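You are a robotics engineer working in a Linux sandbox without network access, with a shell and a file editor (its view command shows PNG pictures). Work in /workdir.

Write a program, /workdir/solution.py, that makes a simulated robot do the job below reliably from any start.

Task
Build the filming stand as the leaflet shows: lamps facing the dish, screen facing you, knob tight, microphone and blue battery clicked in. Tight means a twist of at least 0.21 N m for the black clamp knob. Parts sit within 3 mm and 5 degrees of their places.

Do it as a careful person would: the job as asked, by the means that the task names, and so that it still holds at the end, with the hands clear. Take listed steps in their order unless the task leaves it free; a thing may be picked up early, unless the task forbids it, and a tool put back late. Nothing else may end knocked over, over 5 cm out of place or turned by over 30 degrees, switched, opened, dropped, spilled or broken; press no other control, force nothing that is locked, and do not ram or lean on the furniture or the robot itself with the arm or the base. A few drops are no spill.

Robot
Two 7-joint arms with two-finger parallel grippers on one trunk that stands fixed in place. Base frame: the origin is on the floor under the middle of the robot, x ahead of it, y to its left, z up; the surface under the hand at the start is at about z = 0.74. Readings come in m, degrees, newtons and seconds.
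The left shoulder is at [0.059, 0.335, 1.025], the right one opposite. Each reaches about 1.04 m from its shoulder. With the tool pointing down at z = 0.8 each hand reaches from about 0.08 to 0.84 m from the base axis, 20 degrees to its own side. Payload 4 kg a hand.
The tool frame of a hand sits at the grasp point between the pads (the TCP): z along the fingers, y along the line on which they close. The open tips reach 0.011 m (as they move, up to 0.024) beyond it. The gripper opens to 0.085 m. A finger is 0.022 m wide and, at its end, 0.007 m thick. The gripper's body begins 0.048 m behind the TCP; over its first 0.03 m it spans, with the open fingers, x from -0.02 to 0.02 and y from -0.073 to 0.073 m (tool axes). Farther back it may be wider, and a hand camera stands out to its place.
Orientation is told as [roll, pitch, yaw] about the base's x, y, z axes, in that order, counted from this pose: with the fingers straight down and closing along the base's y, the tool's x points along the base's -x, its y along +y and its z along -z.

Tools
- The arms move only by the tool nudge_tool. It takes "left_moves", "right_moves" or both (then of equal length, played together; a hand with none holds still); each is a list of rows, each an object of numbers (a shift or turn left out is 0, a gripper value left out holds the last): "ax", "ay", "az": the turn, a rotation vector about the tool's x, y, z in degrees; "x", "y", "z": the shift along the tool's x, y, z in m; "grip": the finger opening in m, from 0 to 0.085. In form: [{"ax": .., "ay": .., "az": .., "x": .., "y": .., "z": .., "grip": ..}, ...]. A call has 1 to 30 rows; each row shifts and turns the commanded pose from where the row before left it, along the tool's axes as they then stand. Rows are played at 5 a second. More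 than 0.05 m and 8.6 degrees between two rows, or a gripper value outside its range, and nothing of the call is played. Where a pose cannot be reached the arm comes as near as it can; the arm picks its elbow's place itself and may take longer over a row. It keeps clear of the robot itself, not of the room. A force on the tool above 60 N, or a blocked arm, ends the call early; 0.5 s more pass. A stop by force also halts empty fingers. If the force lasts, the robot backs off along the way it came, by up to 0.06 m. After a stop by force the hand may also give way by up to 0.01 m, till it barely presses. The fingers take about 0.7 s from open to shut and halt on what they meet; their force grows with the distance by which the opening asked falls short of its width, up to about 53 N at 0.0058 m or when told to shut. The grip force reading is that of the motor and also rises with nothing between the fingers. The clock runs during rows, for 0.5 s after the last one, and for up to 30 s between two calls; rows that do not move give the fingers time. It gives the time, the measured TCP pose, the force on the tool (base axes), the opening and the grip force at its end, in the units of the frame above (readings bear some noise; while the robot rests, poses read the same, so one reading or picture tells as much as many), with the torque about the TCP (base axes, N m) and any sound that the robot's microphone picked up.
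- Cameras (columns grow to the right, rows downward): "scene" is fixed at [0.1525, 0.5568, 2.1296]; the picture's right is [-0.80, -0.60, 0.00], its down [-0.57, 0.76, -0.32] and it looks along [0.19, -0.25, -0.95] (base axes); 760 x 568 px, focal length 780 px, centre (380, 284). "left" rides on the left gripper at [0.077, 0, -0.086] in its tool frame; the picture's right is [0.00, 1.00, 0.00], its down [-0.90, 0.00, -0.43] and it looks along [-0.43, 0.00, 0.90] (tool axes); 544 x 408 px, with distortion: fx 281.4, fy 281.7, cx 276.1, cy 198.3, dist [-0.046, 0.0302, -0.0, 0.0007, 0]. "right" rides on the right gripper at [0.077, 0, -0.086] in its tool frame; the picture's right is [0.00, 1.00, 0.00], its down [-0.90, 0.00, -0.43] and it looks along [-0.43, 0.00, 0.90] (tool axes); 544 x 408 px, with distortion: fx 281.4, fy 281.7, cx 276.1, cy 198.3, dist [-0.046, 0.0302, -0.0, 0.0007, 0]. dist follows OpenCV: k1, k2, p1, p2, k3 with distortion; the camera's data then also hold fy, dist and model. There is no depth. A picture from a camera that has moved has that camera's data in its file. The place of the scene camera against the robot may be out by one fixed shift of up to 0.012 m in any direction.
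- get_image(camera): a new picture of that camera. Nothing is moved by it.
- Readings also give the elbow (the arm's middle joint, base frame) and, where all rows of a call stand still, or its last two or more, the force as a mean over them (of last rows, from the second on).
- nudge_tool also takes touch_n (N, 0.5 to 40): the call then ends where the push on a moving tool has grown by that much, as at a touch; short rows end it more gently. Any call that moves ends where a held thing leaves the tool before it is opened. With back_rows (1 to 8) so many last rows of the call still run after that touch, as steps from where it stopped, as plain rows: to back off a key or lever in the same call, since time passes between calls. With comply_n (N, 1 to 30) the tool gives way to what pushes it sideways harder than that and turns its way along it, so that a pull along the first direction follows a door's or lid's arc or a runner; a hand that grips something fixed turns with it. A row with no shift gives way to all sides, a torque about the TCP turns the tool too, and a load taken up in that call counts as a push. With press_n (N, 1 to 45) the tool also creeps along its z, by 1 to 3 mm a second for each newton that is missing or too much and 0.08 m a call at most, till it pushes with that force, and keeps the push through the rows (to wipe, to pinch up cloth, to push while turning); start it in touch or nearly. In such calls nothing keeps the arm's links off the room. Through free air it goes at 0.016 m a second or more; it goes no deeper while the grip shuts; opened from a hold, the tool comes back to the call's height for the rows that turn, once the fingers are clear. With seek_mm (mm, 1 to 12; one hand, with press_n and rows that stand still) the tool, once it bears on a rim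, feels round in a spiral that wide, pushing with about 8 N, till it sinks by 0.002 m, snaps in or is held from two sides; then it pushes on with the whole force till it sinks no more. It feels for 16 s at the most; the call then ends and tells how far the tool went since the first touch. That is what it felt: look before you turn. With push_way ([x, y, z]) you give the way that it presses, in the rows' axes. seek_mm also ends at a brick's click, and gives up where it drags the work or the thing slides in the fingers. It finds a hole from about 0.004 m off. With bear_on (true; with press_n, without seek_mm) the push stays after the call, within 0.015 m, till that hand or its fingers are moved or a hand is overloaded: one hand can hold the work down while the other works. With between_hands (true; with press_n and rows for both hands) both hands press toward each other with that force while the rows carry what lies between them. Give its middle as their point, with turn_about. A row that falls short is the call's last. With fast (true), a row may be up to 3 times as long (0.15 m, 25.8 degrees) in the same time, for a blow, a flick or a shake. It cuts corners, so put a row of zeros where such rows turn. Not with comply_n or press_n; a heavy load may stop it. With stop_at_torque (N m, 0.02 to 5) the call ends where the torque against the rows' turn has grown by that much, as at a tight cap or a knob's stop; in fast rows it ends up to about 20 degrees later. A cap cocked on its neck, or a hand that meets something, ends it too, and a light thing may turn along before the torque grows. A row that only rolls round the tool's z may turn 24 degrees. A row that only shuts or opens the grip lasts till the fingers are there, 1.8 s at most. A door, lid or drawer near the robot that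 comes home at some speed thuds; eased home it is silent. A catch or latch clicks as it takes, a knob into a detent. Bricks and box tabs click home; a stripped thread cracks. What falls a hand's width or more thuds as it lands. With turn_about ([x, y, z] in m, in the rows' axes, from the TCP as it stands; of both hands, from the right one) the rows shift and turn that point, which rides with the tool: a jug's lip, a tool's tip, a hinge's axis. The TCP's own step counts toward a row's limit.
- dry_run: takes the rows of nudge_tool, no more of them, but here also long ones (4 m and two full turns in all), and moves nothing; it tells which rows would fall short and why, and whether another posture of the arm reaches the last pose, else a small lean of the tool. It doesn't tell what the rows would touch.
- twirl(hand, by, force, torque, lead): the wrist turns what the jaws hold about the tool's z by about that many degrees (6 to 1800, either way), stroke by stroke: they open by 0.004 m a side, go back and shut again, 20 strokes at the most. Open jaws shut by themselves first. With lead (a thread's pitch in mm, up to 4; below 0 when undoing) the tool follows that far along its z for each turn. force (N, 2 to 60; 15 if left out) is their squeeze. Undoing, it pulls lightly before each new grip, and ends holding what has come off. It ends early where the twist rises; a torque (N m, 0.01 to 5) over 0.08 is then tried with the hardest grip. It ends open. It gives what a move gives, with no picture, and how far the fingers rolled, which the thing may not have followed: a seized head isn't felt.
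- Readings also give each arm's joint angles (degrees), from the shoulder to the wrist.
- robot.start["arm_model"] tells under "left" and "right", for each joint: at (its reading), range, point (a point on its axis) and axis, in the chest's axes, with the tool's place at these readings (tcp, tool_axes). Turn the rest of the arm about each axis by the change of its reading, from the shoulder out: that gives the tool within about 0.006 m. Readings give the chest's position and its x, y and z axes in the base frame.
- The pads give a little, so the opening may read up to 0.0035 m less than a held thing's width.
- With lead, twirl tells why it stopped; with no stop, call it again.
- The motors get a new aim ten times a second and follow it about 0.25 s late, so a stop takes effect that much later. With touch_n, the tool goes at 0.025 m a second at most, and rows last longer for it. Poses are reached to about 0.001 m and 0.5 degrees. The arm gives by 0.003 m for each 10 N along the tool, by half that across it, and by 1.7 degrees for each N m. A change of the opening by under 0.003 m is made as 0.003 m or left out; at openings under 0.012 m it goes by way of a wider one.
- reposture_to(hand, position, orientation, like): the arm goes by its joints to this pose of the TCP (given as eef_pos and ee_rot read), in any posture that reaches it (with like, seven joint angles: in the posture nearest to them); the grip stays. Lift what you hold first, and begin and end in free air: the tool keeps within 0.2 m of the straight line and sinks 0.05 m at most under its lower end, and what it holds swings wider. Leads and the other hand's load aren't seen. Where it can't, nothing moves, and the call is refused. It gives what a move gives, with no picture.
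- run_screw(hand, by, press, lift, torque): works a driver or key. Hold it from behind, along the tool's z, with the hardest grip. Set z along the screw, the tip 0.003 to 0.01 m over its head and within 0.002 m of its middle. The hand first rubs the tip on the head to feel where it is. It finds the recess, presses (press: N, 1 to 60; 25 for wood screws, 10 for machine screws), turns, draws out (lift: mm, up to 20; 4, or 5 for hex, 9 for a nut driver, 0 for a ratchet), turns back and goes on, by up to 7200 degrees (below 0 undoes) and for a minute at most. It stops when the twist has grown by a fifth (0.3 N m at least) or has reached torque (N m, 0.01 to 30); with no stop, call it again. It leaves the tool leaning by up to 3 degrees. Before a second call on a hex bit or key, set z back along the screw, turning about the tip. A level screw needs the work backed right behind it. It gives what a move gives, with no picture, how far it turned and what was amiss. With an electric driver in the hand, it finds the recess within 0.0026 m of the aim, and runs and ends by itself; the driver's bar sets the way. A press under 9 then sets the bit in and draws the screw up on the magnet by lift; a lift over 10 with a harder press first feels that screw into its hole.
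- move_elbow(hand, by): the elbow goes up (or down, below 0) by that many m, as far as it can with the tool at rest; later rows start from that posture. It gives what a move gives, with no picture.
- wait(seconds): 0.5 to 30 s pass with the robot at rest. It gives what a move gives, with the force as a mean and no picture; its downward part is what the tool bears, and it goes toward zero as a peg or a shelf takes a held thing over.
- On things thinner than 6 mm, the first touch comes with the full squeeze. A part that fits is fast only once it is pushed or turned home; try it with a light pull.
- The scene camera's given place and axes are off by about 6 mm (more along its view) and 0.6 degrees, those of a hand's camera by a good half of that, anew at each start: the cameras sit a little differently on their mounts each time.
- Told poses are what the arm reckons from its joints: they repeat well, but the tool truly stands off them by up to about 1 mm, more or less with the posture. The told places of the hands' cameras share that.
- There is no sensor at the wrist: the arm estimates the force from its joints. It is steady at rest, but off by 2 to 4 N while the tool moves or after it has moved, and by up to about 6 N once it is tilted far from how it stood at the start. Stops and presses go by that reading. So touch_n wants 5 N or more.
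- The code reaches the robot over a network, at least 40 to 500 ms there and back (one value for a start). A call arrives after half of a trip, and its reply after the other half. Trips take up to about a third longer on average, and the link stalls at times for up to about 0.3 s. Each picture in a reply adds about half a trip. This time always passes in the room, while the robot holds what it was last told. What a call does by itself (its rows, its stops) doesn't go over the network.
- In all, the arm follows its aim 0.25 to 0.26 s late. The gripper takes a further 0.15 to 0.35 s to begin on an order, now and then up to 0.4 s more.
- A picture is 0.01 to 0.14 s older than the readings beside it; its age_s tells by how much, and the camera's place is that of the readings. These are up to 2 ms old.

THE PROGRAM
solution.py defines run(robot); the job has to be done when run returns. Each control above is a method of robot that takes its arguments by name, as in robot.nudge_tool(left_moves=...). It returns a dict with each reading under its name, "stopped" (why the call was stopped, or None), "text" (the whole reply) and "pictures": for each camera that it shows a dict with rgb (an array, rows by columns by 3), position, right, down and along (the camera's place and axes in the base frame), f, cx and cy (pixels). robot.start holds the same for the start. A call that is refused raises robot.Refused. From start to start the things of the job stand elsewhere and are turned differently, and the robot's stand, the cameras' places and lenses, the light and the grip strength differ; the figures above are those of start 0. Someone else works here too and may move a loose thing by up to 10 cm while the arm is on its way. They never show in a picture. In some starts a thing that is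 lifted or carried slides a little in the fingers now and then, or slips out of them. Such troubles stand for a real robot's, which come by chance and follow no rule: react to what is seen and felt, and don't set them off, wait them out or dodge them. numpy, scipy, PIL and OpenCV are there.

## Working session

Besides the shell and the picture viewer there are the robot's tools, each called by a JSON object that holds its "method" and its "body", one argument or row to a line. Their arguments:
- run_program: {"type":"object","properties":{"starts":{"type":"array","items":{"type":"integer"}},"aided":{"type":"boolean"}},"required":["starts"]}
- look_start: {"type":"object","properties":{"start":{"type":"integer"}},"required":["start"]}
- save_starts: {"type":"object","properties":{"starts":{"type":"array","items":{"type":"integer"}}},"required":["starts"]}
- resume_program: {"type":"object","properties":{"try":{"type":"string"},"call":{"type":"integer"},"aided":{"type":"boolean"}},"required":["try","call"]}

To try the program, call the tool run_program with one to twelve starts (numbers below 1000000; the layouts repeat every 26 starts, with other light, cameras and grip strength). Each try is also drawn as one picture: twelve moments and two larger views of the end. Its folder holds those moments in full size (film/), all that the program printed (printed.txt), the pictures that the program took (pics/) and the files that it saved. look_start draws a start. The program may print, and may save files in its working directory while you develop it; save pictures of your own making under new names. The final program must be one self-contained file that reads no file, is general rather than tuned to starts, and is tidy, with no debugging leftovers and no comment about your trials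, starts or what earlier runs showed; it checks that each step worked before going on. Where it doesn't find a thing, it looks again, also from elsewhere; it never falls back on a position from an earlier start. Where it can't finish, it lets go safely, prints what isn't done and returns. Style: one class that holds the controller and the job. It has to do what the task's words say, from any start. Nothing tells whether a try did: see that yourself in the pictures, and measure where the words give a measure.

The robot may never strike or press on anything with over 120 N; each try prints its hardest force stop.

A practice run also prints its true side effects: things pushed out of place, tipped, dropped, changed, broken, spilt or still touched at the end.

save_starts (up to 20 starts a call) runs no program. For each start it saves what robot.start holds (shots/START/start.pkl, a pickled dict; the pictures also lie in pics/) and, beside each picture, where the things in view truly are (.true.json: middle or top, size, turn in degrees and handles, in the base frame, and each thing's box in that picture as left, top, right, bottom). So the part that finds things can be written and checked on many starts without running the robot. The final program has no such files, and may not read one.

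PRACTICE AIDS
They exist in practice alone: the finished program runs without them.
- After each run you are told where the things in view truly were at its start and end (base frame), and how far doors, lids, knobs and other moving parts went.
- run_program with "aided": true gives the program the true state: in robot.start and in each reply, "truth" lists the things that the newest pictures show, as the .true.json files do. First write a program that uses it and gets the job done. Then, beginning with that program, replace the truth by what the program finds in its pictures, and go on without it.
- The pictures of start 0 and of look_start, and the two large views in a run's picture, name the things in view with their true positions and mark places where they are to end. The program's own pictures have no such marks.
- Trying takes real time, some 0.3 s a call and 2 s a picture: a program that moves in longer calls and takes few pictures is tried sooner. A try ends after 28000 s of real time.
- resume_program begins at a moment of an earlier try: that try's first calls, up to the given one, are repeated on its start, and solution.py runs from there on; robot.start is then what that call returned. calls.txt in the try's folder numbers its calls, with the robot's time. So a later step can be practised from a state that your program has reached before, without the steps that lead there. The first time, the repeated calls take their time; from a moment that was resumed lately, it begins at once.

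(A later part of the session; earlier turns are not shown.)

```bash
cd /workdir && cat src/c_z_search.py
```

```text
# ---------------------------------------------------------------------------------------------
# Finding things: colours say roughly where, then many poses are tried against the pictures.
# ---------------------------------------------------------------------------------------------

def sphere_points(count):
    heights = 1 - 2 * (np.arange(count) + 0.5) / count
    return turn(EZ, 137.508 * np.arange(count)) @ EX * np.sqrt(1 - heights ** 2)[:, None] + heights[:, None] * EZ


SIGHTS = sphere_points(240).astype(np.float32)
CHANCE = np.random.default_rng(0)


def spaced(weights, count):
    total = np.cumsum(weights)
    return np.searchsorted(total, (np.arange(count) + 0.5) / count * total[-1])


def aspects(shape):
    """For each line of sight, a fixed number of the edge and skin samples that the shape shows along it."""
    if not hasattr(shape, 'aspects'):
        count, rows = 48 if shape.radius < 0.08 else 120, []
        for sight in SIGHTS:
            eye = shape.middle + max(0.3, 3 * shape.radius) * sight
            lengths = facing_weights(shape, eye) * shape.lengths * np.sqrt(1.001 - (shape.tangents @ sight) ** 2)
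            lengths[lengths > 0] *= ~shape_hides(shape, np.eye(4), eye, shape.points[lengths > 0])
            areas = np.maximum(shape.skin_normals @ sight, 0)
            areas[areas > 0] *= ~boxes_hide(shape.solids, eye, shape.skin[areas > 0])
            edges, skin = spaced(lengths, count), spaced(areas, count)
            rows.append((np.vstack([shape.points[edges], shape.skin[skin]]).T, shape.tangents[edges].T,
                         shape.skin_paints[skin], lengths.sum(), areas.sum()))
        points, tangents, paints, lengths, areas = map(np.array, zip(*rows))
        shape.aspects = Record(points=points.astype(np.float32), tangents=tangents.astype(np.float32), paints=paints,
                               lengths=lengths / lengths.mean(), areas=areas / areas.mean(), count=count)
    return shape.aspects


def lookups(view, x, y, depth):
    """Rows and columns for coordinates in the camera's frame, and whether the view shows these points."""
    x, y = x / np.maximum(depth, 1e-3), y / np.maximum(depth, 1e-3)
    square = np.minimum(x * x + y * y, 4)
    gain = 1 + square * (float(view.dist[0]) + square * float(view.dist[1]))
    column, row = [(v * gain * float(f) + float(c + 0.5)).astype(np.int32)
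                   for v, f, c in zip((x, y), view.focal, view.centre)]
    shown = (depth > 0.02) & (column >= 0) & (column < view.size[0]) & (row >= 0) & (row < view.size[1])
    row, column = row * shown, column * shown
    return row, column, shown & (depth < view.blind_depths[row // CELL, column // CELL])


def pose_scores(shape, poses, views, blur):
    """How well each pose goes with the views, by edges (within `blur` metres) and by colours; up to about 1 each."""
    table, totals, weight = aspects(shape), np.zeros((2, len(poses))), np.full(len(poses), 0.3)
    count = table.count
    for view in views:
        local = (inverse(view.camera) @ poses).astype(np.float32)
        r, p = local[:, :3, :3], local[:, :3, 3:]
        aspect = np.argmax((-(np.swapaxes(p, 1, 2) @ r)[:, 0] - shape.middle.astype(np.float32)) @ SIGHTS.T, 1)
        x, y, depth = np.swapaxes(r @ table.points[aspect] + p, 0, 1)
        row, column, shown = lookups(view, x, y, depth)
        tx, ty, tz = np.swapaxes(r @ table.tangents[aspect], 0, 1)
        bins = np.round(np.arctan2(ty * depth[:, :count] - y[:, :count] * tz, tx * depth[:, :count] - x[:, :count] * tz)
                        * np.float32(8 / np.pi)).astype(np.int32) & 7
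        spread = np.hypot(1, blur * view.focal[0] / max(np.linalg.norm(p[0]), 0.1))
        edges = closeness(spread)[view.distances[bins, row[:, :count], column[:, :count]]]
        colours = PAINT_TABLES[table.paints[aspect], view.tones[row[:, count:], column[:, count:]]]
        totals[0] += table.lengths[aspect] * np.mean((edges - 0.3) * shown[:, :count], 1) / 0.7
        totals[1] += table.areas[aspect] * np.mean((colours - 0.5) * shown[:, count:], 1) / 0.5
        weight += shown.mean(1)
    return totals / weight.max()


def overall_scores(shape, poses, views, blur):
    """Edges and colours as one score; the right colour counts little where no edges go with it."""
    edges, colours = pose_scores(shape, poses, views, blur)
    return edges + np.minimum(colours, colours * np.clip(edges + 0.55, 0, 1))


def paint_map(view, paint, known=()):
    """How well each pixel goes with a paint, less what the known things, given as (shape, pose), account for."""
    explained = np.zeros(view.tones.shape, np.float32)
    for shape, t in known:
        if PAINT_TABLES[list(PAINTS).index(paint)] @ shape.tones > 1:
            row, column, shown = lookups(view, *apply(inverse(view.camera) @ t, shape.skin).T)
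            cover = np.zeros(view.blind_depths.shape, np.uint8)
            cover[row[shown] // CELL, column[shown] // CELL] = 1
            cover = cv2.dilate(cover, np.ones((3, 3), np.uint8)).repeat(CELL, 0).repeat(CELL, 1)
            explained = np.maximum(explained, cover * shape.tones[view.tones])
    return PAINT_TABLES[list(PAINTS).index(paint), view.tones] * (1 - explained)


def part_map(view, shape, known, edge):
    """The paint map for a shape, less blobs that are too wide for it and the floor before the table's edge."""
    values, eye = paint_map(view, shape.paint, known), view.camera[:3, 3]
    _, labels, stats, _ = cv2.connectedComponentsWithStats((values > 0.6).astype(np.uint8))
    sheets = stats[:, cv2.CC_STAT_AREA] > (2.2 * shape.radius * view.focal[0] / (eye[2] - TABLE)) ** 2
    floor = (cell_rays(view) - eye) @ np.cross(EY, (edge, 0, TABLE) - eye) > 0
    return values * ~((labels > 0) & sheets[labels] | floor.repeat(CELL, 0).repeat(CELL, 1))


def colour_votes(views, maps, points):
    """The share of the views in which each point lies on a paint, given a map of it for each view."""
    total, count = np.zeros(points.shape[:-1]), np.full(points.shape[:-1], 0.7)
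    for view, values in zip(views, maps):
        row, column, shown = lookups(view, *np.moveaxis(apply(inverse(view.camera), points).astype(np.float32), -1, 0))
        total += values[row, column] * shown
        count += shown
    return total / count


def grid_between(low, high, steps):
    return np.stack(np.meshgrid(*[np.arange(a, b + 1e-6, s) for a, b, s in zip(low, high, steps)], indexing='ij'), -1)


def colour_spots(shape, views, known, low, high):
    """Places between two corners where the views agree on a spot of the shape's paint, the likeliest first."""
    step = np.clip(shape.radius / 6, 0.005, 0.012)
    grid = grid_between(low, high, (step, step, 0.011))
    votes = colour_votes(views, (part_map(view, shape, known, low[0] + 0.01) for view in views), grid) ** 2
    width = 0.4 * shape.radius / step
    narrow, wide = [cv2.GaussianBlur(votes, (0, 0), size).reshape(votes.shape) for size in (width, 2.5 * width)]
    field = narrow - 0.7 * wide
    first = field.max()
    while field.max() > max(0.15 * first, 0.005):
        spot = grid[np.unravel_index(np.argmax(field), field.shape)]
        field[np.linalg.norm(grid[:, :, 0, :2] - spot[:2], axis=-1) < max(0.8 * shape.radius, 0.02)] = 0
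        yield spot


def best_views(views, point, most):
    """Those views that show a point best."""
    def worth(view):
        probes = point + 0.012 * np.vstack([np.eye(3), -np.eye(3)])
        shown = lookups(view, *apply(inverse(view.camera), probes).T)[2]
        return shown.mean() ** 2 / np.linalg.norm(view.camera[:3, 3] - point)

    worths = np.array([worth(view) for view in views])
    return [views[k] for k in np.argsort(-worths)[:most] if worths[k] > 0]


def pose_distances(shape, poses, t):
    """How far poses are from t, in metres at the shape's rim; what looks the same counts as the same."""
    shift = np.linalg.norm(apply(poses, shape.middle[None])[:, 0] - apply(t, shape.middle), axis=-1)
    traces = np.einsum('nij,kij->nk', poses[:, :3, :3], t[:3, :3] @ shape.symmetries[:, :3, :3]).max(1)
    return shift + shape.radius * np.sqrt(np.maximum(3 - traces, 0))


def best_distinct(shape, poses, scores, apart, count):
    left, chosen = np.argsort(-scores)[:40 * count], []
    while len(left) and len(chosen) < count:
        chosen.append(left[0])
        left = left[pose_distances(shape, poses[left], poses[left[0]]) > apart]
    return poses[chosen]


def scattered(shape, poses, count, size, freedom):
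    """Copies of the poses, turned and shifted at random by about `size` metres along the free axes."""
    poses = np.repeat(poses, count, 0)
    changes = CHANCE.normal(size=(len(poses), 6)) * size * CHANCE.uniform(0.2, 1.2, (len(poses), 1)) @ freedom
    changes[::count] = 0
    r = Rotation.from_rotvec(changes[:, :3] * 1.3 / shape.radius).as_matrix() @ poses[:, :3, :3]
    return pose(r, apply(poses, shape.middle[None])[:, 0] + changes[:, 3:] - r @ shape.middle)


ON_TABLE, SLIDING, ANYHOW = np.diag([0.0, 0, 1, 1, 1, 0]), np.diag([0, 0, 0.1, 1, 1, 0]), np.eye(6)


def narrowed(shape, poses, views, size, freedom, count=3, apart=None):
    """The few best poses that a search with ever smaller steps reaches from the given ones."""
    for keep in (30, 22, 16, 12, 8, 6, count):
        scores = overall_scores(shape, poses, views, 0.6 * size)
        best = best_distinct(shape, poses, scores, apart or 0.3 * shape.radius, keep)
        poses, size = scattered(shape, best, 400 // keep, size, freedom), max(0.68 * size, 0.7 * MM)
    return best


FACES = np.array([swing(way, EZ) for way in (EZ, -EZ, EX, -EX, EY, -EY)])
QUARTER_TURNS = np.concatenate([turn(EZ, yaw) @ FACES for yaw in (0, 90, 180, 270)])


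def floor_heights(known, points):
    """The height of the table, or of the board that lies on it, under each point."""
    heights = np.full(len(points), TABLE)
    for shape, t in known:
        if shape.floor:
            heights[(np.abs(apply(inverse(t), points)[:, :2]) < shape.hull.halves[0, :2]).all(1)] = TABLE + shape.floor
    return heights


def lying_poses(shape, yaw_step):
    """The different ways in which a shape lies flat at height 0, with its middle over the origin."""
    poses = []
    for face, yaw in itertools.product(FACES, range(0, 360, yaw_step)):
        r = turn(EZ, yaw) @ face
        t = pose(r, -((shape.corners - shape.middle) @ face[2]).min() * EZ - r @ shape.middle)
        if not poses or pose_distances(shape, np.array(poses), t).min() > 0.14 * shape.radius:
            poses.append(t)
    return np.array(poses)


def swept_spots(shape, views, known, low, high):
    """Places where the shape fits best when it is tried all over whatever has its paint."""
    step, lying = max(0.22 * shape.radius, 0.006), lying_poses(shape, 20)
    points = grid_between(low, high, (step, step, 1)).reshape(-1, 3)
    points[:, 2] = floor_heights(known, points)
    parts = [item for item in known if not item[0].floor]
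    probes = points + np.linspace(0.01, np.ptp(shape.corners, axis=0).max() - 0.005, 3)[:, None, None] * EZ
    points = points[colour_votes(views, (paint_map(view, shape.paint, parts) for view in views), probes).max(0) > 0.3]
    tiles, scores = (points[:, :2] // 0.08) @ (1, 100), np.zeros(len(points))
    for tile in np.unique(tiles):
        here = points[tiles == tile]
        poses = shifted(lying, here[:, None]).reshape(-1, 4, 4)
        edges, colours = pose_scores(shape, poses, best_views(views, here.mean(0), 6), 0.45 * step)
        scores[tiles == tile] = (edges + 0.5 * np.minimum(colours, 0.4)).reshape(len(here), -1).max(1)
    while scores.max(initial=0) > 0.25:
        spot = points[np.argmax(scores)]
        scores[np.linalg.norm(points - spot, axis=1) < 0.8 * shape.radius] = 0
        yield spot + 0.015 * EZ


def judged(shape, t, views, others=()):
    """The evidence for a pose, and the shares of its edges and of its colours that the views bear out."""
    due, found = edge_match(shape, t, views, others)
    shown = matching = 0
    for view in views:
        eye = view.camera[:3, 3]
        points = apply(t, shape.skin)
        areas = np.sum(unit(eye - points) * (shape.skin_normals @ t[:3, :3].T), 1)
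        row, column, seen = lookups(view, *apply(inverse(view.camera), points).T)
        index = np.nonzero(seen & (areas > 0))[0]
        index = index[::len(index) // 250 + 1]
        index = index[~hidden(view, points[index], others) & ~boxes_hide(placed(shape.solids, t), eye, points[index])]
        shown += areas[index].sum()
        matching += areas[index] @ PAINT_TABLES[shape.skin_paints[index], view.tones[row[index], column[index]]]
    edges, colours = found / (due + 20), matching / (shown + 1)
    return Record(pose=t, due=due, edges=edges, colours=colours, evidence=(found - 0.25 * due) * colours)


def is_plausible(found):
    return found.due > 60 and found.edges > 0.36 and found.colours > 0.45


def is_certain(found):
    return found.due > 300 and found.edges > 0.54 and found.colours > 0.6


def is_settled(found):
    return is_certain(found) and found.lead > 0.25


def fits_from(shape, guesses, views, known, size, freedom=ANYHOW, belief=FREE, count=3):
    """The judged poses that the search and the fit reach from the guesses."""
    poses = narrowed(shape, guesses, views, size, freedom, count)
    return [judged(shape, fitted(shape, t, views, known, belief), views, known) for t in poses]


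def best_of(shape, results):
    """The result with the most evidence; its `lead` tells how far ahead of other poses it is."""
    best = max(results, key=lambda found: found.evidence)
    rivals = [found.evidence for found in results
              if pose_distances(shape, found.pose[None], best.pose)[0] > 0.5 * shape.radius]
    best.lead = 1 - max(rivals + [0]) / max(best.evidence, 1)
    return best


def levelled(shape, t):
    """The rotation nearest to that of t in which a shape lies flat."""
    r = (t @ shape.symmetries)[:, :3, :3]
    k, axis = np.unravel_index(np.argmax(np.abs(r[:, 2]) - 1e-4 * np.arange(len(r))[:, None]), (len(r), 3))
    return swing(r[k, :, axis] * np.sign(r[k, 2, axis]), EZ) @ t[:3, :3]


def lean_of(shape, t):
    return angle_of(levelled(shape, t).T @ t[:3, :3])


def dropped(shape, t, known):
    """The pose straight above or below t at which the shape touches the table or a board."""
    corners = apply(t, shape.corners)
    return shifted(t, (floor_heights(known, corners) - corners[:, 2]).max() * EZ)


def turned_over(shape, t, turns):
    """Those poses that differ from t, when the shape is turned about its middle in each of the given ways."""
    poses = t @ pose(turns, shape.middle - turns @ shape.middle)
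    poses = poses[pose_distances(shape, poses, t) > 0.5 * shape.radius]
    return best_distinct(shape, poses, np.zeros(len(poses)), 0.1 * shape.radius, len(poses))


def laid_flat(shape, found, views, known):
    """A result with the shape flat on its floor, if the views go nearly as well with that; else the result as it is."""
    r, middle = levelled(shape, found.pose), apply(found.pose, shape.middle)
    flat = pose(r, middle - r @ shape.middle)
    rise = floor_heights(known, middle[None])[0] - apply(flat, shape.corners)[:, 2].min()
    if lean_of(shape, found.pose) > 8 or abs(rise) > 0.005:
        return found
    level = judged(shape, fitted(shape, shifted(flat, rise * EZ), views, known, STANDING), views, known)
    return Record(**{**vars(found), **vars(level)}) if level.evidence > 0.88 * found.evidence - 3 else found


def fit_at(shape, spot, views, known):
    """The best pose round a spot: lying flat, leaning, or one of these another way round."""
    floors = np.unique(floor_heights(known, spot + 0.7 * shape.radius * FACES[:, 2]))
    guesses = np.concatenate([shifted(lying_poses(shape, 10), [*spot[:2], floor]) for floor in floors])
    if spot[2] > floors.max() + shape.radius:
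        guesses = np.concatenate([guesses, shifted(guesses, (spot[2] - floors.max() - 0.5 * shape.radius) * EZ)])
    size, results = 0.2 * shape.radius, []
    for spread, freedom in (([0, 0, 0.3, 1, 1, 0], ON_TABLE), ([1.6, 1.6, 0.3, 0.7, 0.7, 0.5], ANYHOW)):
        starts = scattered(shape, guesses, 1200 // len(guesses) + 9, size, np.diag(spread))
        results += fits_from(shape, starts, views, known, size, freedom)
    best = best_of(shape, results)
    if best.edges > 0.3 or best.edges > 0.18 and best.colours > 0.45:
        others = turned_over(shape, best.pose, QUARTER_TURNS)
        starts = scattered(shape, others, 1400 // len(others), size, np.diag([0.2, 0.2, 0.2, 1, 1, 1]))
        results += fits_from(shape, starts, views, known, 0.6 * size)
        for other in turned_over(shape, best_of(shape, results).pose, turn(np.eye(3), 180)):
            results += [judged(shape, fitted(shape, t, views, known, slide=3), views, known)
                        for t in (other, dropped(shape, other, known))]
        poses, evidence = np.array([found.pose for found in results]), np.array([found.evidence for found in results])
        for t in best_distinct(shape, poses, evidence, 0.5 * shape.radius, 2):
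            starts = scattered(shape, t[None], 500, 0.2 * size, ANYHOW)
            results += fits_from(shape, starts, views, known, 0.2 * size, count=1)
    for found in results:
        found.evidence *= 0.85 if found.pose[2, 3] - dropped(shape, found.pose, known)[2, 3] > 0.003 else 1
    best = best_of(shape, [found for found in results if not is_buried(shape, found.pose, known)] or results)
    return laid_flat(shape, best, views, known)


def is_buried(shape, t, known):
    """Whether a pose would have the shape sunk in the table or in something else, or something else sunk in it."""
    points = apply(t, shape.skin[::len(shape.skin) // 400 + 1])
    sunk, swallowed = points[:, 2] < TABLE - 3 * MM, 0
    for other, where in known:
        body = placed(other.hull if len(other.drums) else other.solids, where)
        sunk |= boxes_hold(body, points, 2.5 * MM if other.floor else MM)
        swallowed += boxes_hold(placed(shape.solids, t), apply(where, other.skin), 2.5 * MM).sum() * other.step ** 2
        if other is shape and pose_distances(shape, where[None], t)[0] < 0.4 * shape.radius:
            return True
    return max(sunk.mean(), swallowed / len(shape.skin) / shape.step ** 2) > 0.05


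def search(shape, views, known, low, high, effort):
    """The likeliest pose of a loose part between two corners, or None."""
    results = []
    for spot in itertools.chain(*[itertools.islice(spots(shape, views, known, low, high), most)
                                  for spots, most in ((colour_spots, 3 * effort), (swept_spots, 6 * effort))]):
        near = best_views(views, spot, 8)
        if len(near) > 1:
            found = fit_at(shape, spot, near, known)
            if is_plausible(found) and not is_buried(shape, found.pose, known):
                results.append(found)
                if is_certain(found):
                    break
    return max(results, key=lambda found: found.edges * found.colours * min(found.due, 400), default=None)


def search_board(shape, views, known, low, high):
    """The likeliest pose of the base or a tray between two corners, or None."""
    best, most = None, 0.68
    for spot in itertools.islice(colour_spots(shape, views, known, [*low, TABLE + 0.012], [*high, TABLE + 0.012]), 4):
        guesses = pose(turn(EZ, np.arange(0, 360, 5)), [*spot[:2], TABLE])
        starts = scattered(shape, guesses, 20, 0.25 * shape.radius, SLIDING)
        poses = narrowed(shape, starts, views, 0.15 * shape.radius, ON_TABLE)
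        edges, colours = pose_scores(shape, poses[:1], views, 0.004)[:, 0]
        if edges > most and colours > 0.1:
            best, most = poses[0], edges
        if most > 0.82:
            break
    return best


def search_leaflet(views, about):
    """The leaflet leans back, faces the robot and stands somewhere about a point; None if it doesn't show."""
    shape = SHAPES['leaflet']
    guesses = pose(turn(EZ, np.arange(-130, -49, 5)) @ turn(EX, -30), [*about, TABLE + MM])
    poses = narrowed(shape, scattered(shape, guesses, 200, 0.08, SLIDING), views, 0.03, ON_TABLE)
    along = pose(position=np.arange(-0.25, 0.25, 0.004)[:, None] * EX)
    poses = narrowed(shape, (poses[:, None] @ along).reshape(-1, 4, 4), views, 0.008, ON_TABLE)
    return poses[0] if pose_scores(shape, poses[:1], views, 0.006)[0, 0] > 0.35 else None


def table_edge(views, low, high):
    """How near to the robot the table's wood reaches between two corners."""
    grid = grid_between([*low, TABLE], [*high, TABLE], (0.004, 0.02, 1))[:, :, 0]
    wooden = np.mean(colour_votes(views, (paint_map(view, 'wood') for view in views), grid) > 0.5, 1) > 0.35
    return grid[np.argmax(wooden), 0, 0] if wooden.any() else high[0]


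def across_sight(views, point):
    """A matrix that takes out of a change of pose what the views can't tell: for one view, a shift along it."""
    sight = np.r_[0, 0, 0, unit(point - views[0].camera[:3, 3])] * (len(views) == 1)
    return np.eye(6) - np.outer(sight, sight)


def refitted(shape, t, views, known, belief, sizes, freedom, about=None):
    """A pose measured anew: the fit from where it was, unless a search so many metres round it does clearly better."""
    def result(start, slide=0):
        found = judged(shape, fitted(shape, start, views, known, belief, slide, about=about), views, known)
        found.moved = pose_distances(shape, found.pose[None], t)[0]
        return found

    near = result(t, 3)
    starts = []
    for size in sizes:
        guesses = scattered(shape, t[None], 900, size, freedom)
        starts.extend(narrowed(shape, guesses, views, 0.5 * size, freedom, len(sizes), size))
    better = [far for far in map(result, starts)
              if far.evidence > near.evidence + 0.15 * abs(near.evidence) + 5
              and far.edges > near.edges + min(8 * far.moved, 0.17) and far.colours > near.colours - 0.15]
    return max(better, key=lambda found: found.evidence * found.edges, default=near)


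def is_borne_out(found):
    """Whether to believe a pose measured anew; a leap of a thing that barely shows needs clearer edges."""
    return found.edges > (0.3 if found.moved < 0.004 or found.due > 500 else 0.45)


def nearest_alike(shape, t, like):
    """Of the poses in which a shape looks as it does at t, the one turned most like `like`."""
    alike = t @ shape.symmetries
    t = alike[np.argmin(angle_of(inverse(like) @ alike))]
    return t @ pose(turn(EZ, heading((inverse(t) @ like)[:, 0]))) if shape.folds == ROUND else t
```

```bash
cd /workdir && wc -l src/*.py && grep -n "    def " src/d_arm.py src/d_grasp.py src/e_job.py
```

```text
   430 src/a_geometry.py
    78 src/b_parts.py
   280 src/c_vision.py
   423 src/c_z_search.py
   227 src/d_arm.py
   240 src/d_grasp.py
  1256 src/e_job.py
  2934 total
src/d_arm.py:173:    def clear(poses, least):
src/d_arm.py:177:    def corner(end, lift):
src/d_grasp.py:224:    def stage(yaw, height):
src/e_job.py:68:    def __init__(self, robot):
src/e_job.py:82:    def read_tool(self, hand):
src/e_job.py:86:    def set_tool(self, hand, tool):
src/e_job.py:91:    def joints(self, hand):
src/e_job.py:94:    def opening(self, hand):
src/e_job.py:97:    def call(self, control, **arguments):
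src/e_job.py:108:    def spans(self, hand, grasp):
src/e_job.py:113:    def check_hold(self, hand):
src/e_job.py:125:    def things(self, *without):
src/e_job.py:130:    def known(self, *without):
src/e_job.py:133:    def scenery(self, *without):
src/e_job.py:143:    def arm_boxes(self, hand):
src/e_job.py:146:    def obstacles(self, hand):
src/e_job.py:149:    def body(self, hand):
src/e_job.py:154:    def add_part(self, kind, t):
src/e_job.py:159:    def is_loose(self, part):
src/e_job.py:162:    def move_stand(self, name, t):
src/e_job.py:172:    def play_together(self, rows, **options):
src/e_job.py:181:    def play(self, hand, rows, **options):
src/e_job.py:186:    def shift_to(self, hand, goal, step=0.02, opening=None):
src/e_job.py:198:    def feel_to(self, hand, goal, force=8):
src/e_job.py:203:    def grip(self, hand, opening):
src/e_job.py:206:    def let_go(self, hand):
src/e_job.py:210:    def rise(self, hand, least=0.03):
src/e_job.py:215:    def route(self, hand, goals, margins=(0.02,)):
src/e_job.py:222:    def way_out(self, hand):
src/e_job.py:229:    def rest_joints(self, hand):
src/e_job.py:233:    def resting_boxes(self, hand):
src/e_job.py:236:    def route_from_rest(self, hand, goal, body, obstacles, margin=0.02):
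src/e_job.py:240:    def follow(self, hand, route):
src/e_job.py:251:    def raise_elbow(self, hand):
src/e_job.py:255:    def travel(self, hand, goal):
src/e_job.py:266:    def unwind(self, hand):
src/e_job.py:282:    def rest_pose(self, hand):
src/e_job.py:285:    def rest(self, hand):
src/e_job.py:291:    def freest_first(self):
src/e_job.py:297:    def view_of(self, hand, picture):
src/e_job.py:306:    def look(self, hand):
src/e_job.py:309:    def look_at(self, hand, target, distance, sights=(-EZ,), yaw=None):
src/e_job.py:333:    def look_round(self, target, distance, count=3, slant=28):
src/e_job.py:341:    def survey(self, offset=0):
src/e_job.py:355:    def work_area(self):
src/e_job.py:360:    def find_furniture(self):
src/e_job.py:383:    def find_everything(self):
src/e_job.py:406:    def find_parts(self, parts, views):
src/e_job.py:420:    def find_in(self, part, views, low, high, good_enough=is_plausible):
src/e_job.py:429:    def look_closer(self, part):
src/e_job.py:441:    def find_again(self, part):
src/e_job.py:462:    def see_held(self, hand, views):
src/e_job.py:482:    def see_stand(self, view, host):
src/e_job.py:494:    def see_trays(self, views):
src/e_job.py:507:    def find_base_again(self):
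src/e_job.py:530:    def joints_after(self, hand, joints, part, grasp, tools, obstacles, loaded=False):
src/e_job.py:548:    def can_go(self, hand, *task):
src/e_job.py:553:    def can_pass(self, giver, part, first, second, poses, obstacles):
src/e_job.py:568:    def plan_transfer(self, part, goals, extra, usable=None, without=()):
src/e_job.py:602:    def plan_passing(self, part, grasps, starts, goals, picks, places, obstacles):
src/e_job.py:619:    def spare_places(self, part, most=30):
src/e_job.py:638:    def shut_on(self, hand, kind, grasp):
src/e_job.py:644:    def close_on(self, hand, part, grasp):
src/e_job.py:651:    def reach_round(self, hand, part, grasp):
src/e_job.py:669:    def fit_across(self, part, view):
src/e_job.py:674:    def pass_over(self, giver, plan):
src/e_job.py:705:    def take(self, part, plan):
src/e_job.py:714:    def lift(self, hand):
src/e_job.py:725:    def draw_in(self, hand):
src/e_job.py:734:    def fetch(self, part, plan):
src/e_job.py:743:    def put_down(self, hand, goal):
src/e_job.py:751:    def set_aside(self, part, plan=None):
src/e_job.py:760:    def free_hand(self, hand):
src/e_job.py:777:    def clear_hands(self):
src/e_job.py:788:    def base_amiss(self):
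src/e_job.py:792:    def place_base(self):
src/e_job.py:816:    def plan_base(self, target, amiss):
src/e_job.py:838:    def can_carry(self, holds, way):
src/e_job.py:852:    def carry_base(self, plan, weigh):
src/e_job.py:872:    def lead_base(self, plan, weigh):
src/e_job.py:877:        def play(poses):
src/e_job.py:882:        def bears(hand):
src/e_job.py:890:    def seat_of(self, step):
src/e_job.py:893:    def height_over_seat(self, part, step):
src/e_job.py:898:    def parts_for(self, step):
src/e_job.py:906:    def plan_step(self, step, detours=3):
src/e_job.py:942:    def plan_relay(self, part, planner, most):
src/e_job.py:957:    def hover_pose(self, hand, step, goal):
src/e_job.py:975:    def look_across(self, hand, step):
src/e_job.py:989:    def aim(self, hand, step, both):
src/e_job.py:995:    def over_seat(self, hand, step, goal, least):
src/e_job.py:1002:    def line_up(self, hand, step, goal):
src/e_job.py:1015:    def insert(self, hand, step, goal):
src/e_job.py:1031:    def press_in(self, hand, step, tool, up, lowest):
src/e_job.py:1035:        def height():
src/e_job.py:1038:        def lower(force):
src/e_job.py:1055:    def bear_down(self, hand, up, force):
src/e_job.py:1061:    def press_to_click(self, hand, up):
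src/e_job.py:1069:    def tighten(self, hand):
src/e_job.py:1081:    def push_home(self, part, step):
src/e_job.py:1118:    def seated_fit(self, part, step, views):
src/e_job.py:1133:    def look_in_seat(self, part, step):
src/e_job.py:1140:    def see_seated(self, hand, part, step):
src/e_job.py:1157:    def fit_part(self, step):
src/e_job.py:1176:    def finish_part(self, part, step, height):
src/e_job.py:1194:    def settle_doubts(self, step):
src/e_job.py:1204:    def persist(self, name, action, step=None):
src/e_job.py:1220:    def check_stand(self):
src/e_job.py:1228:    def build(self):
src/e_job.py:1242:    def run(self):
```

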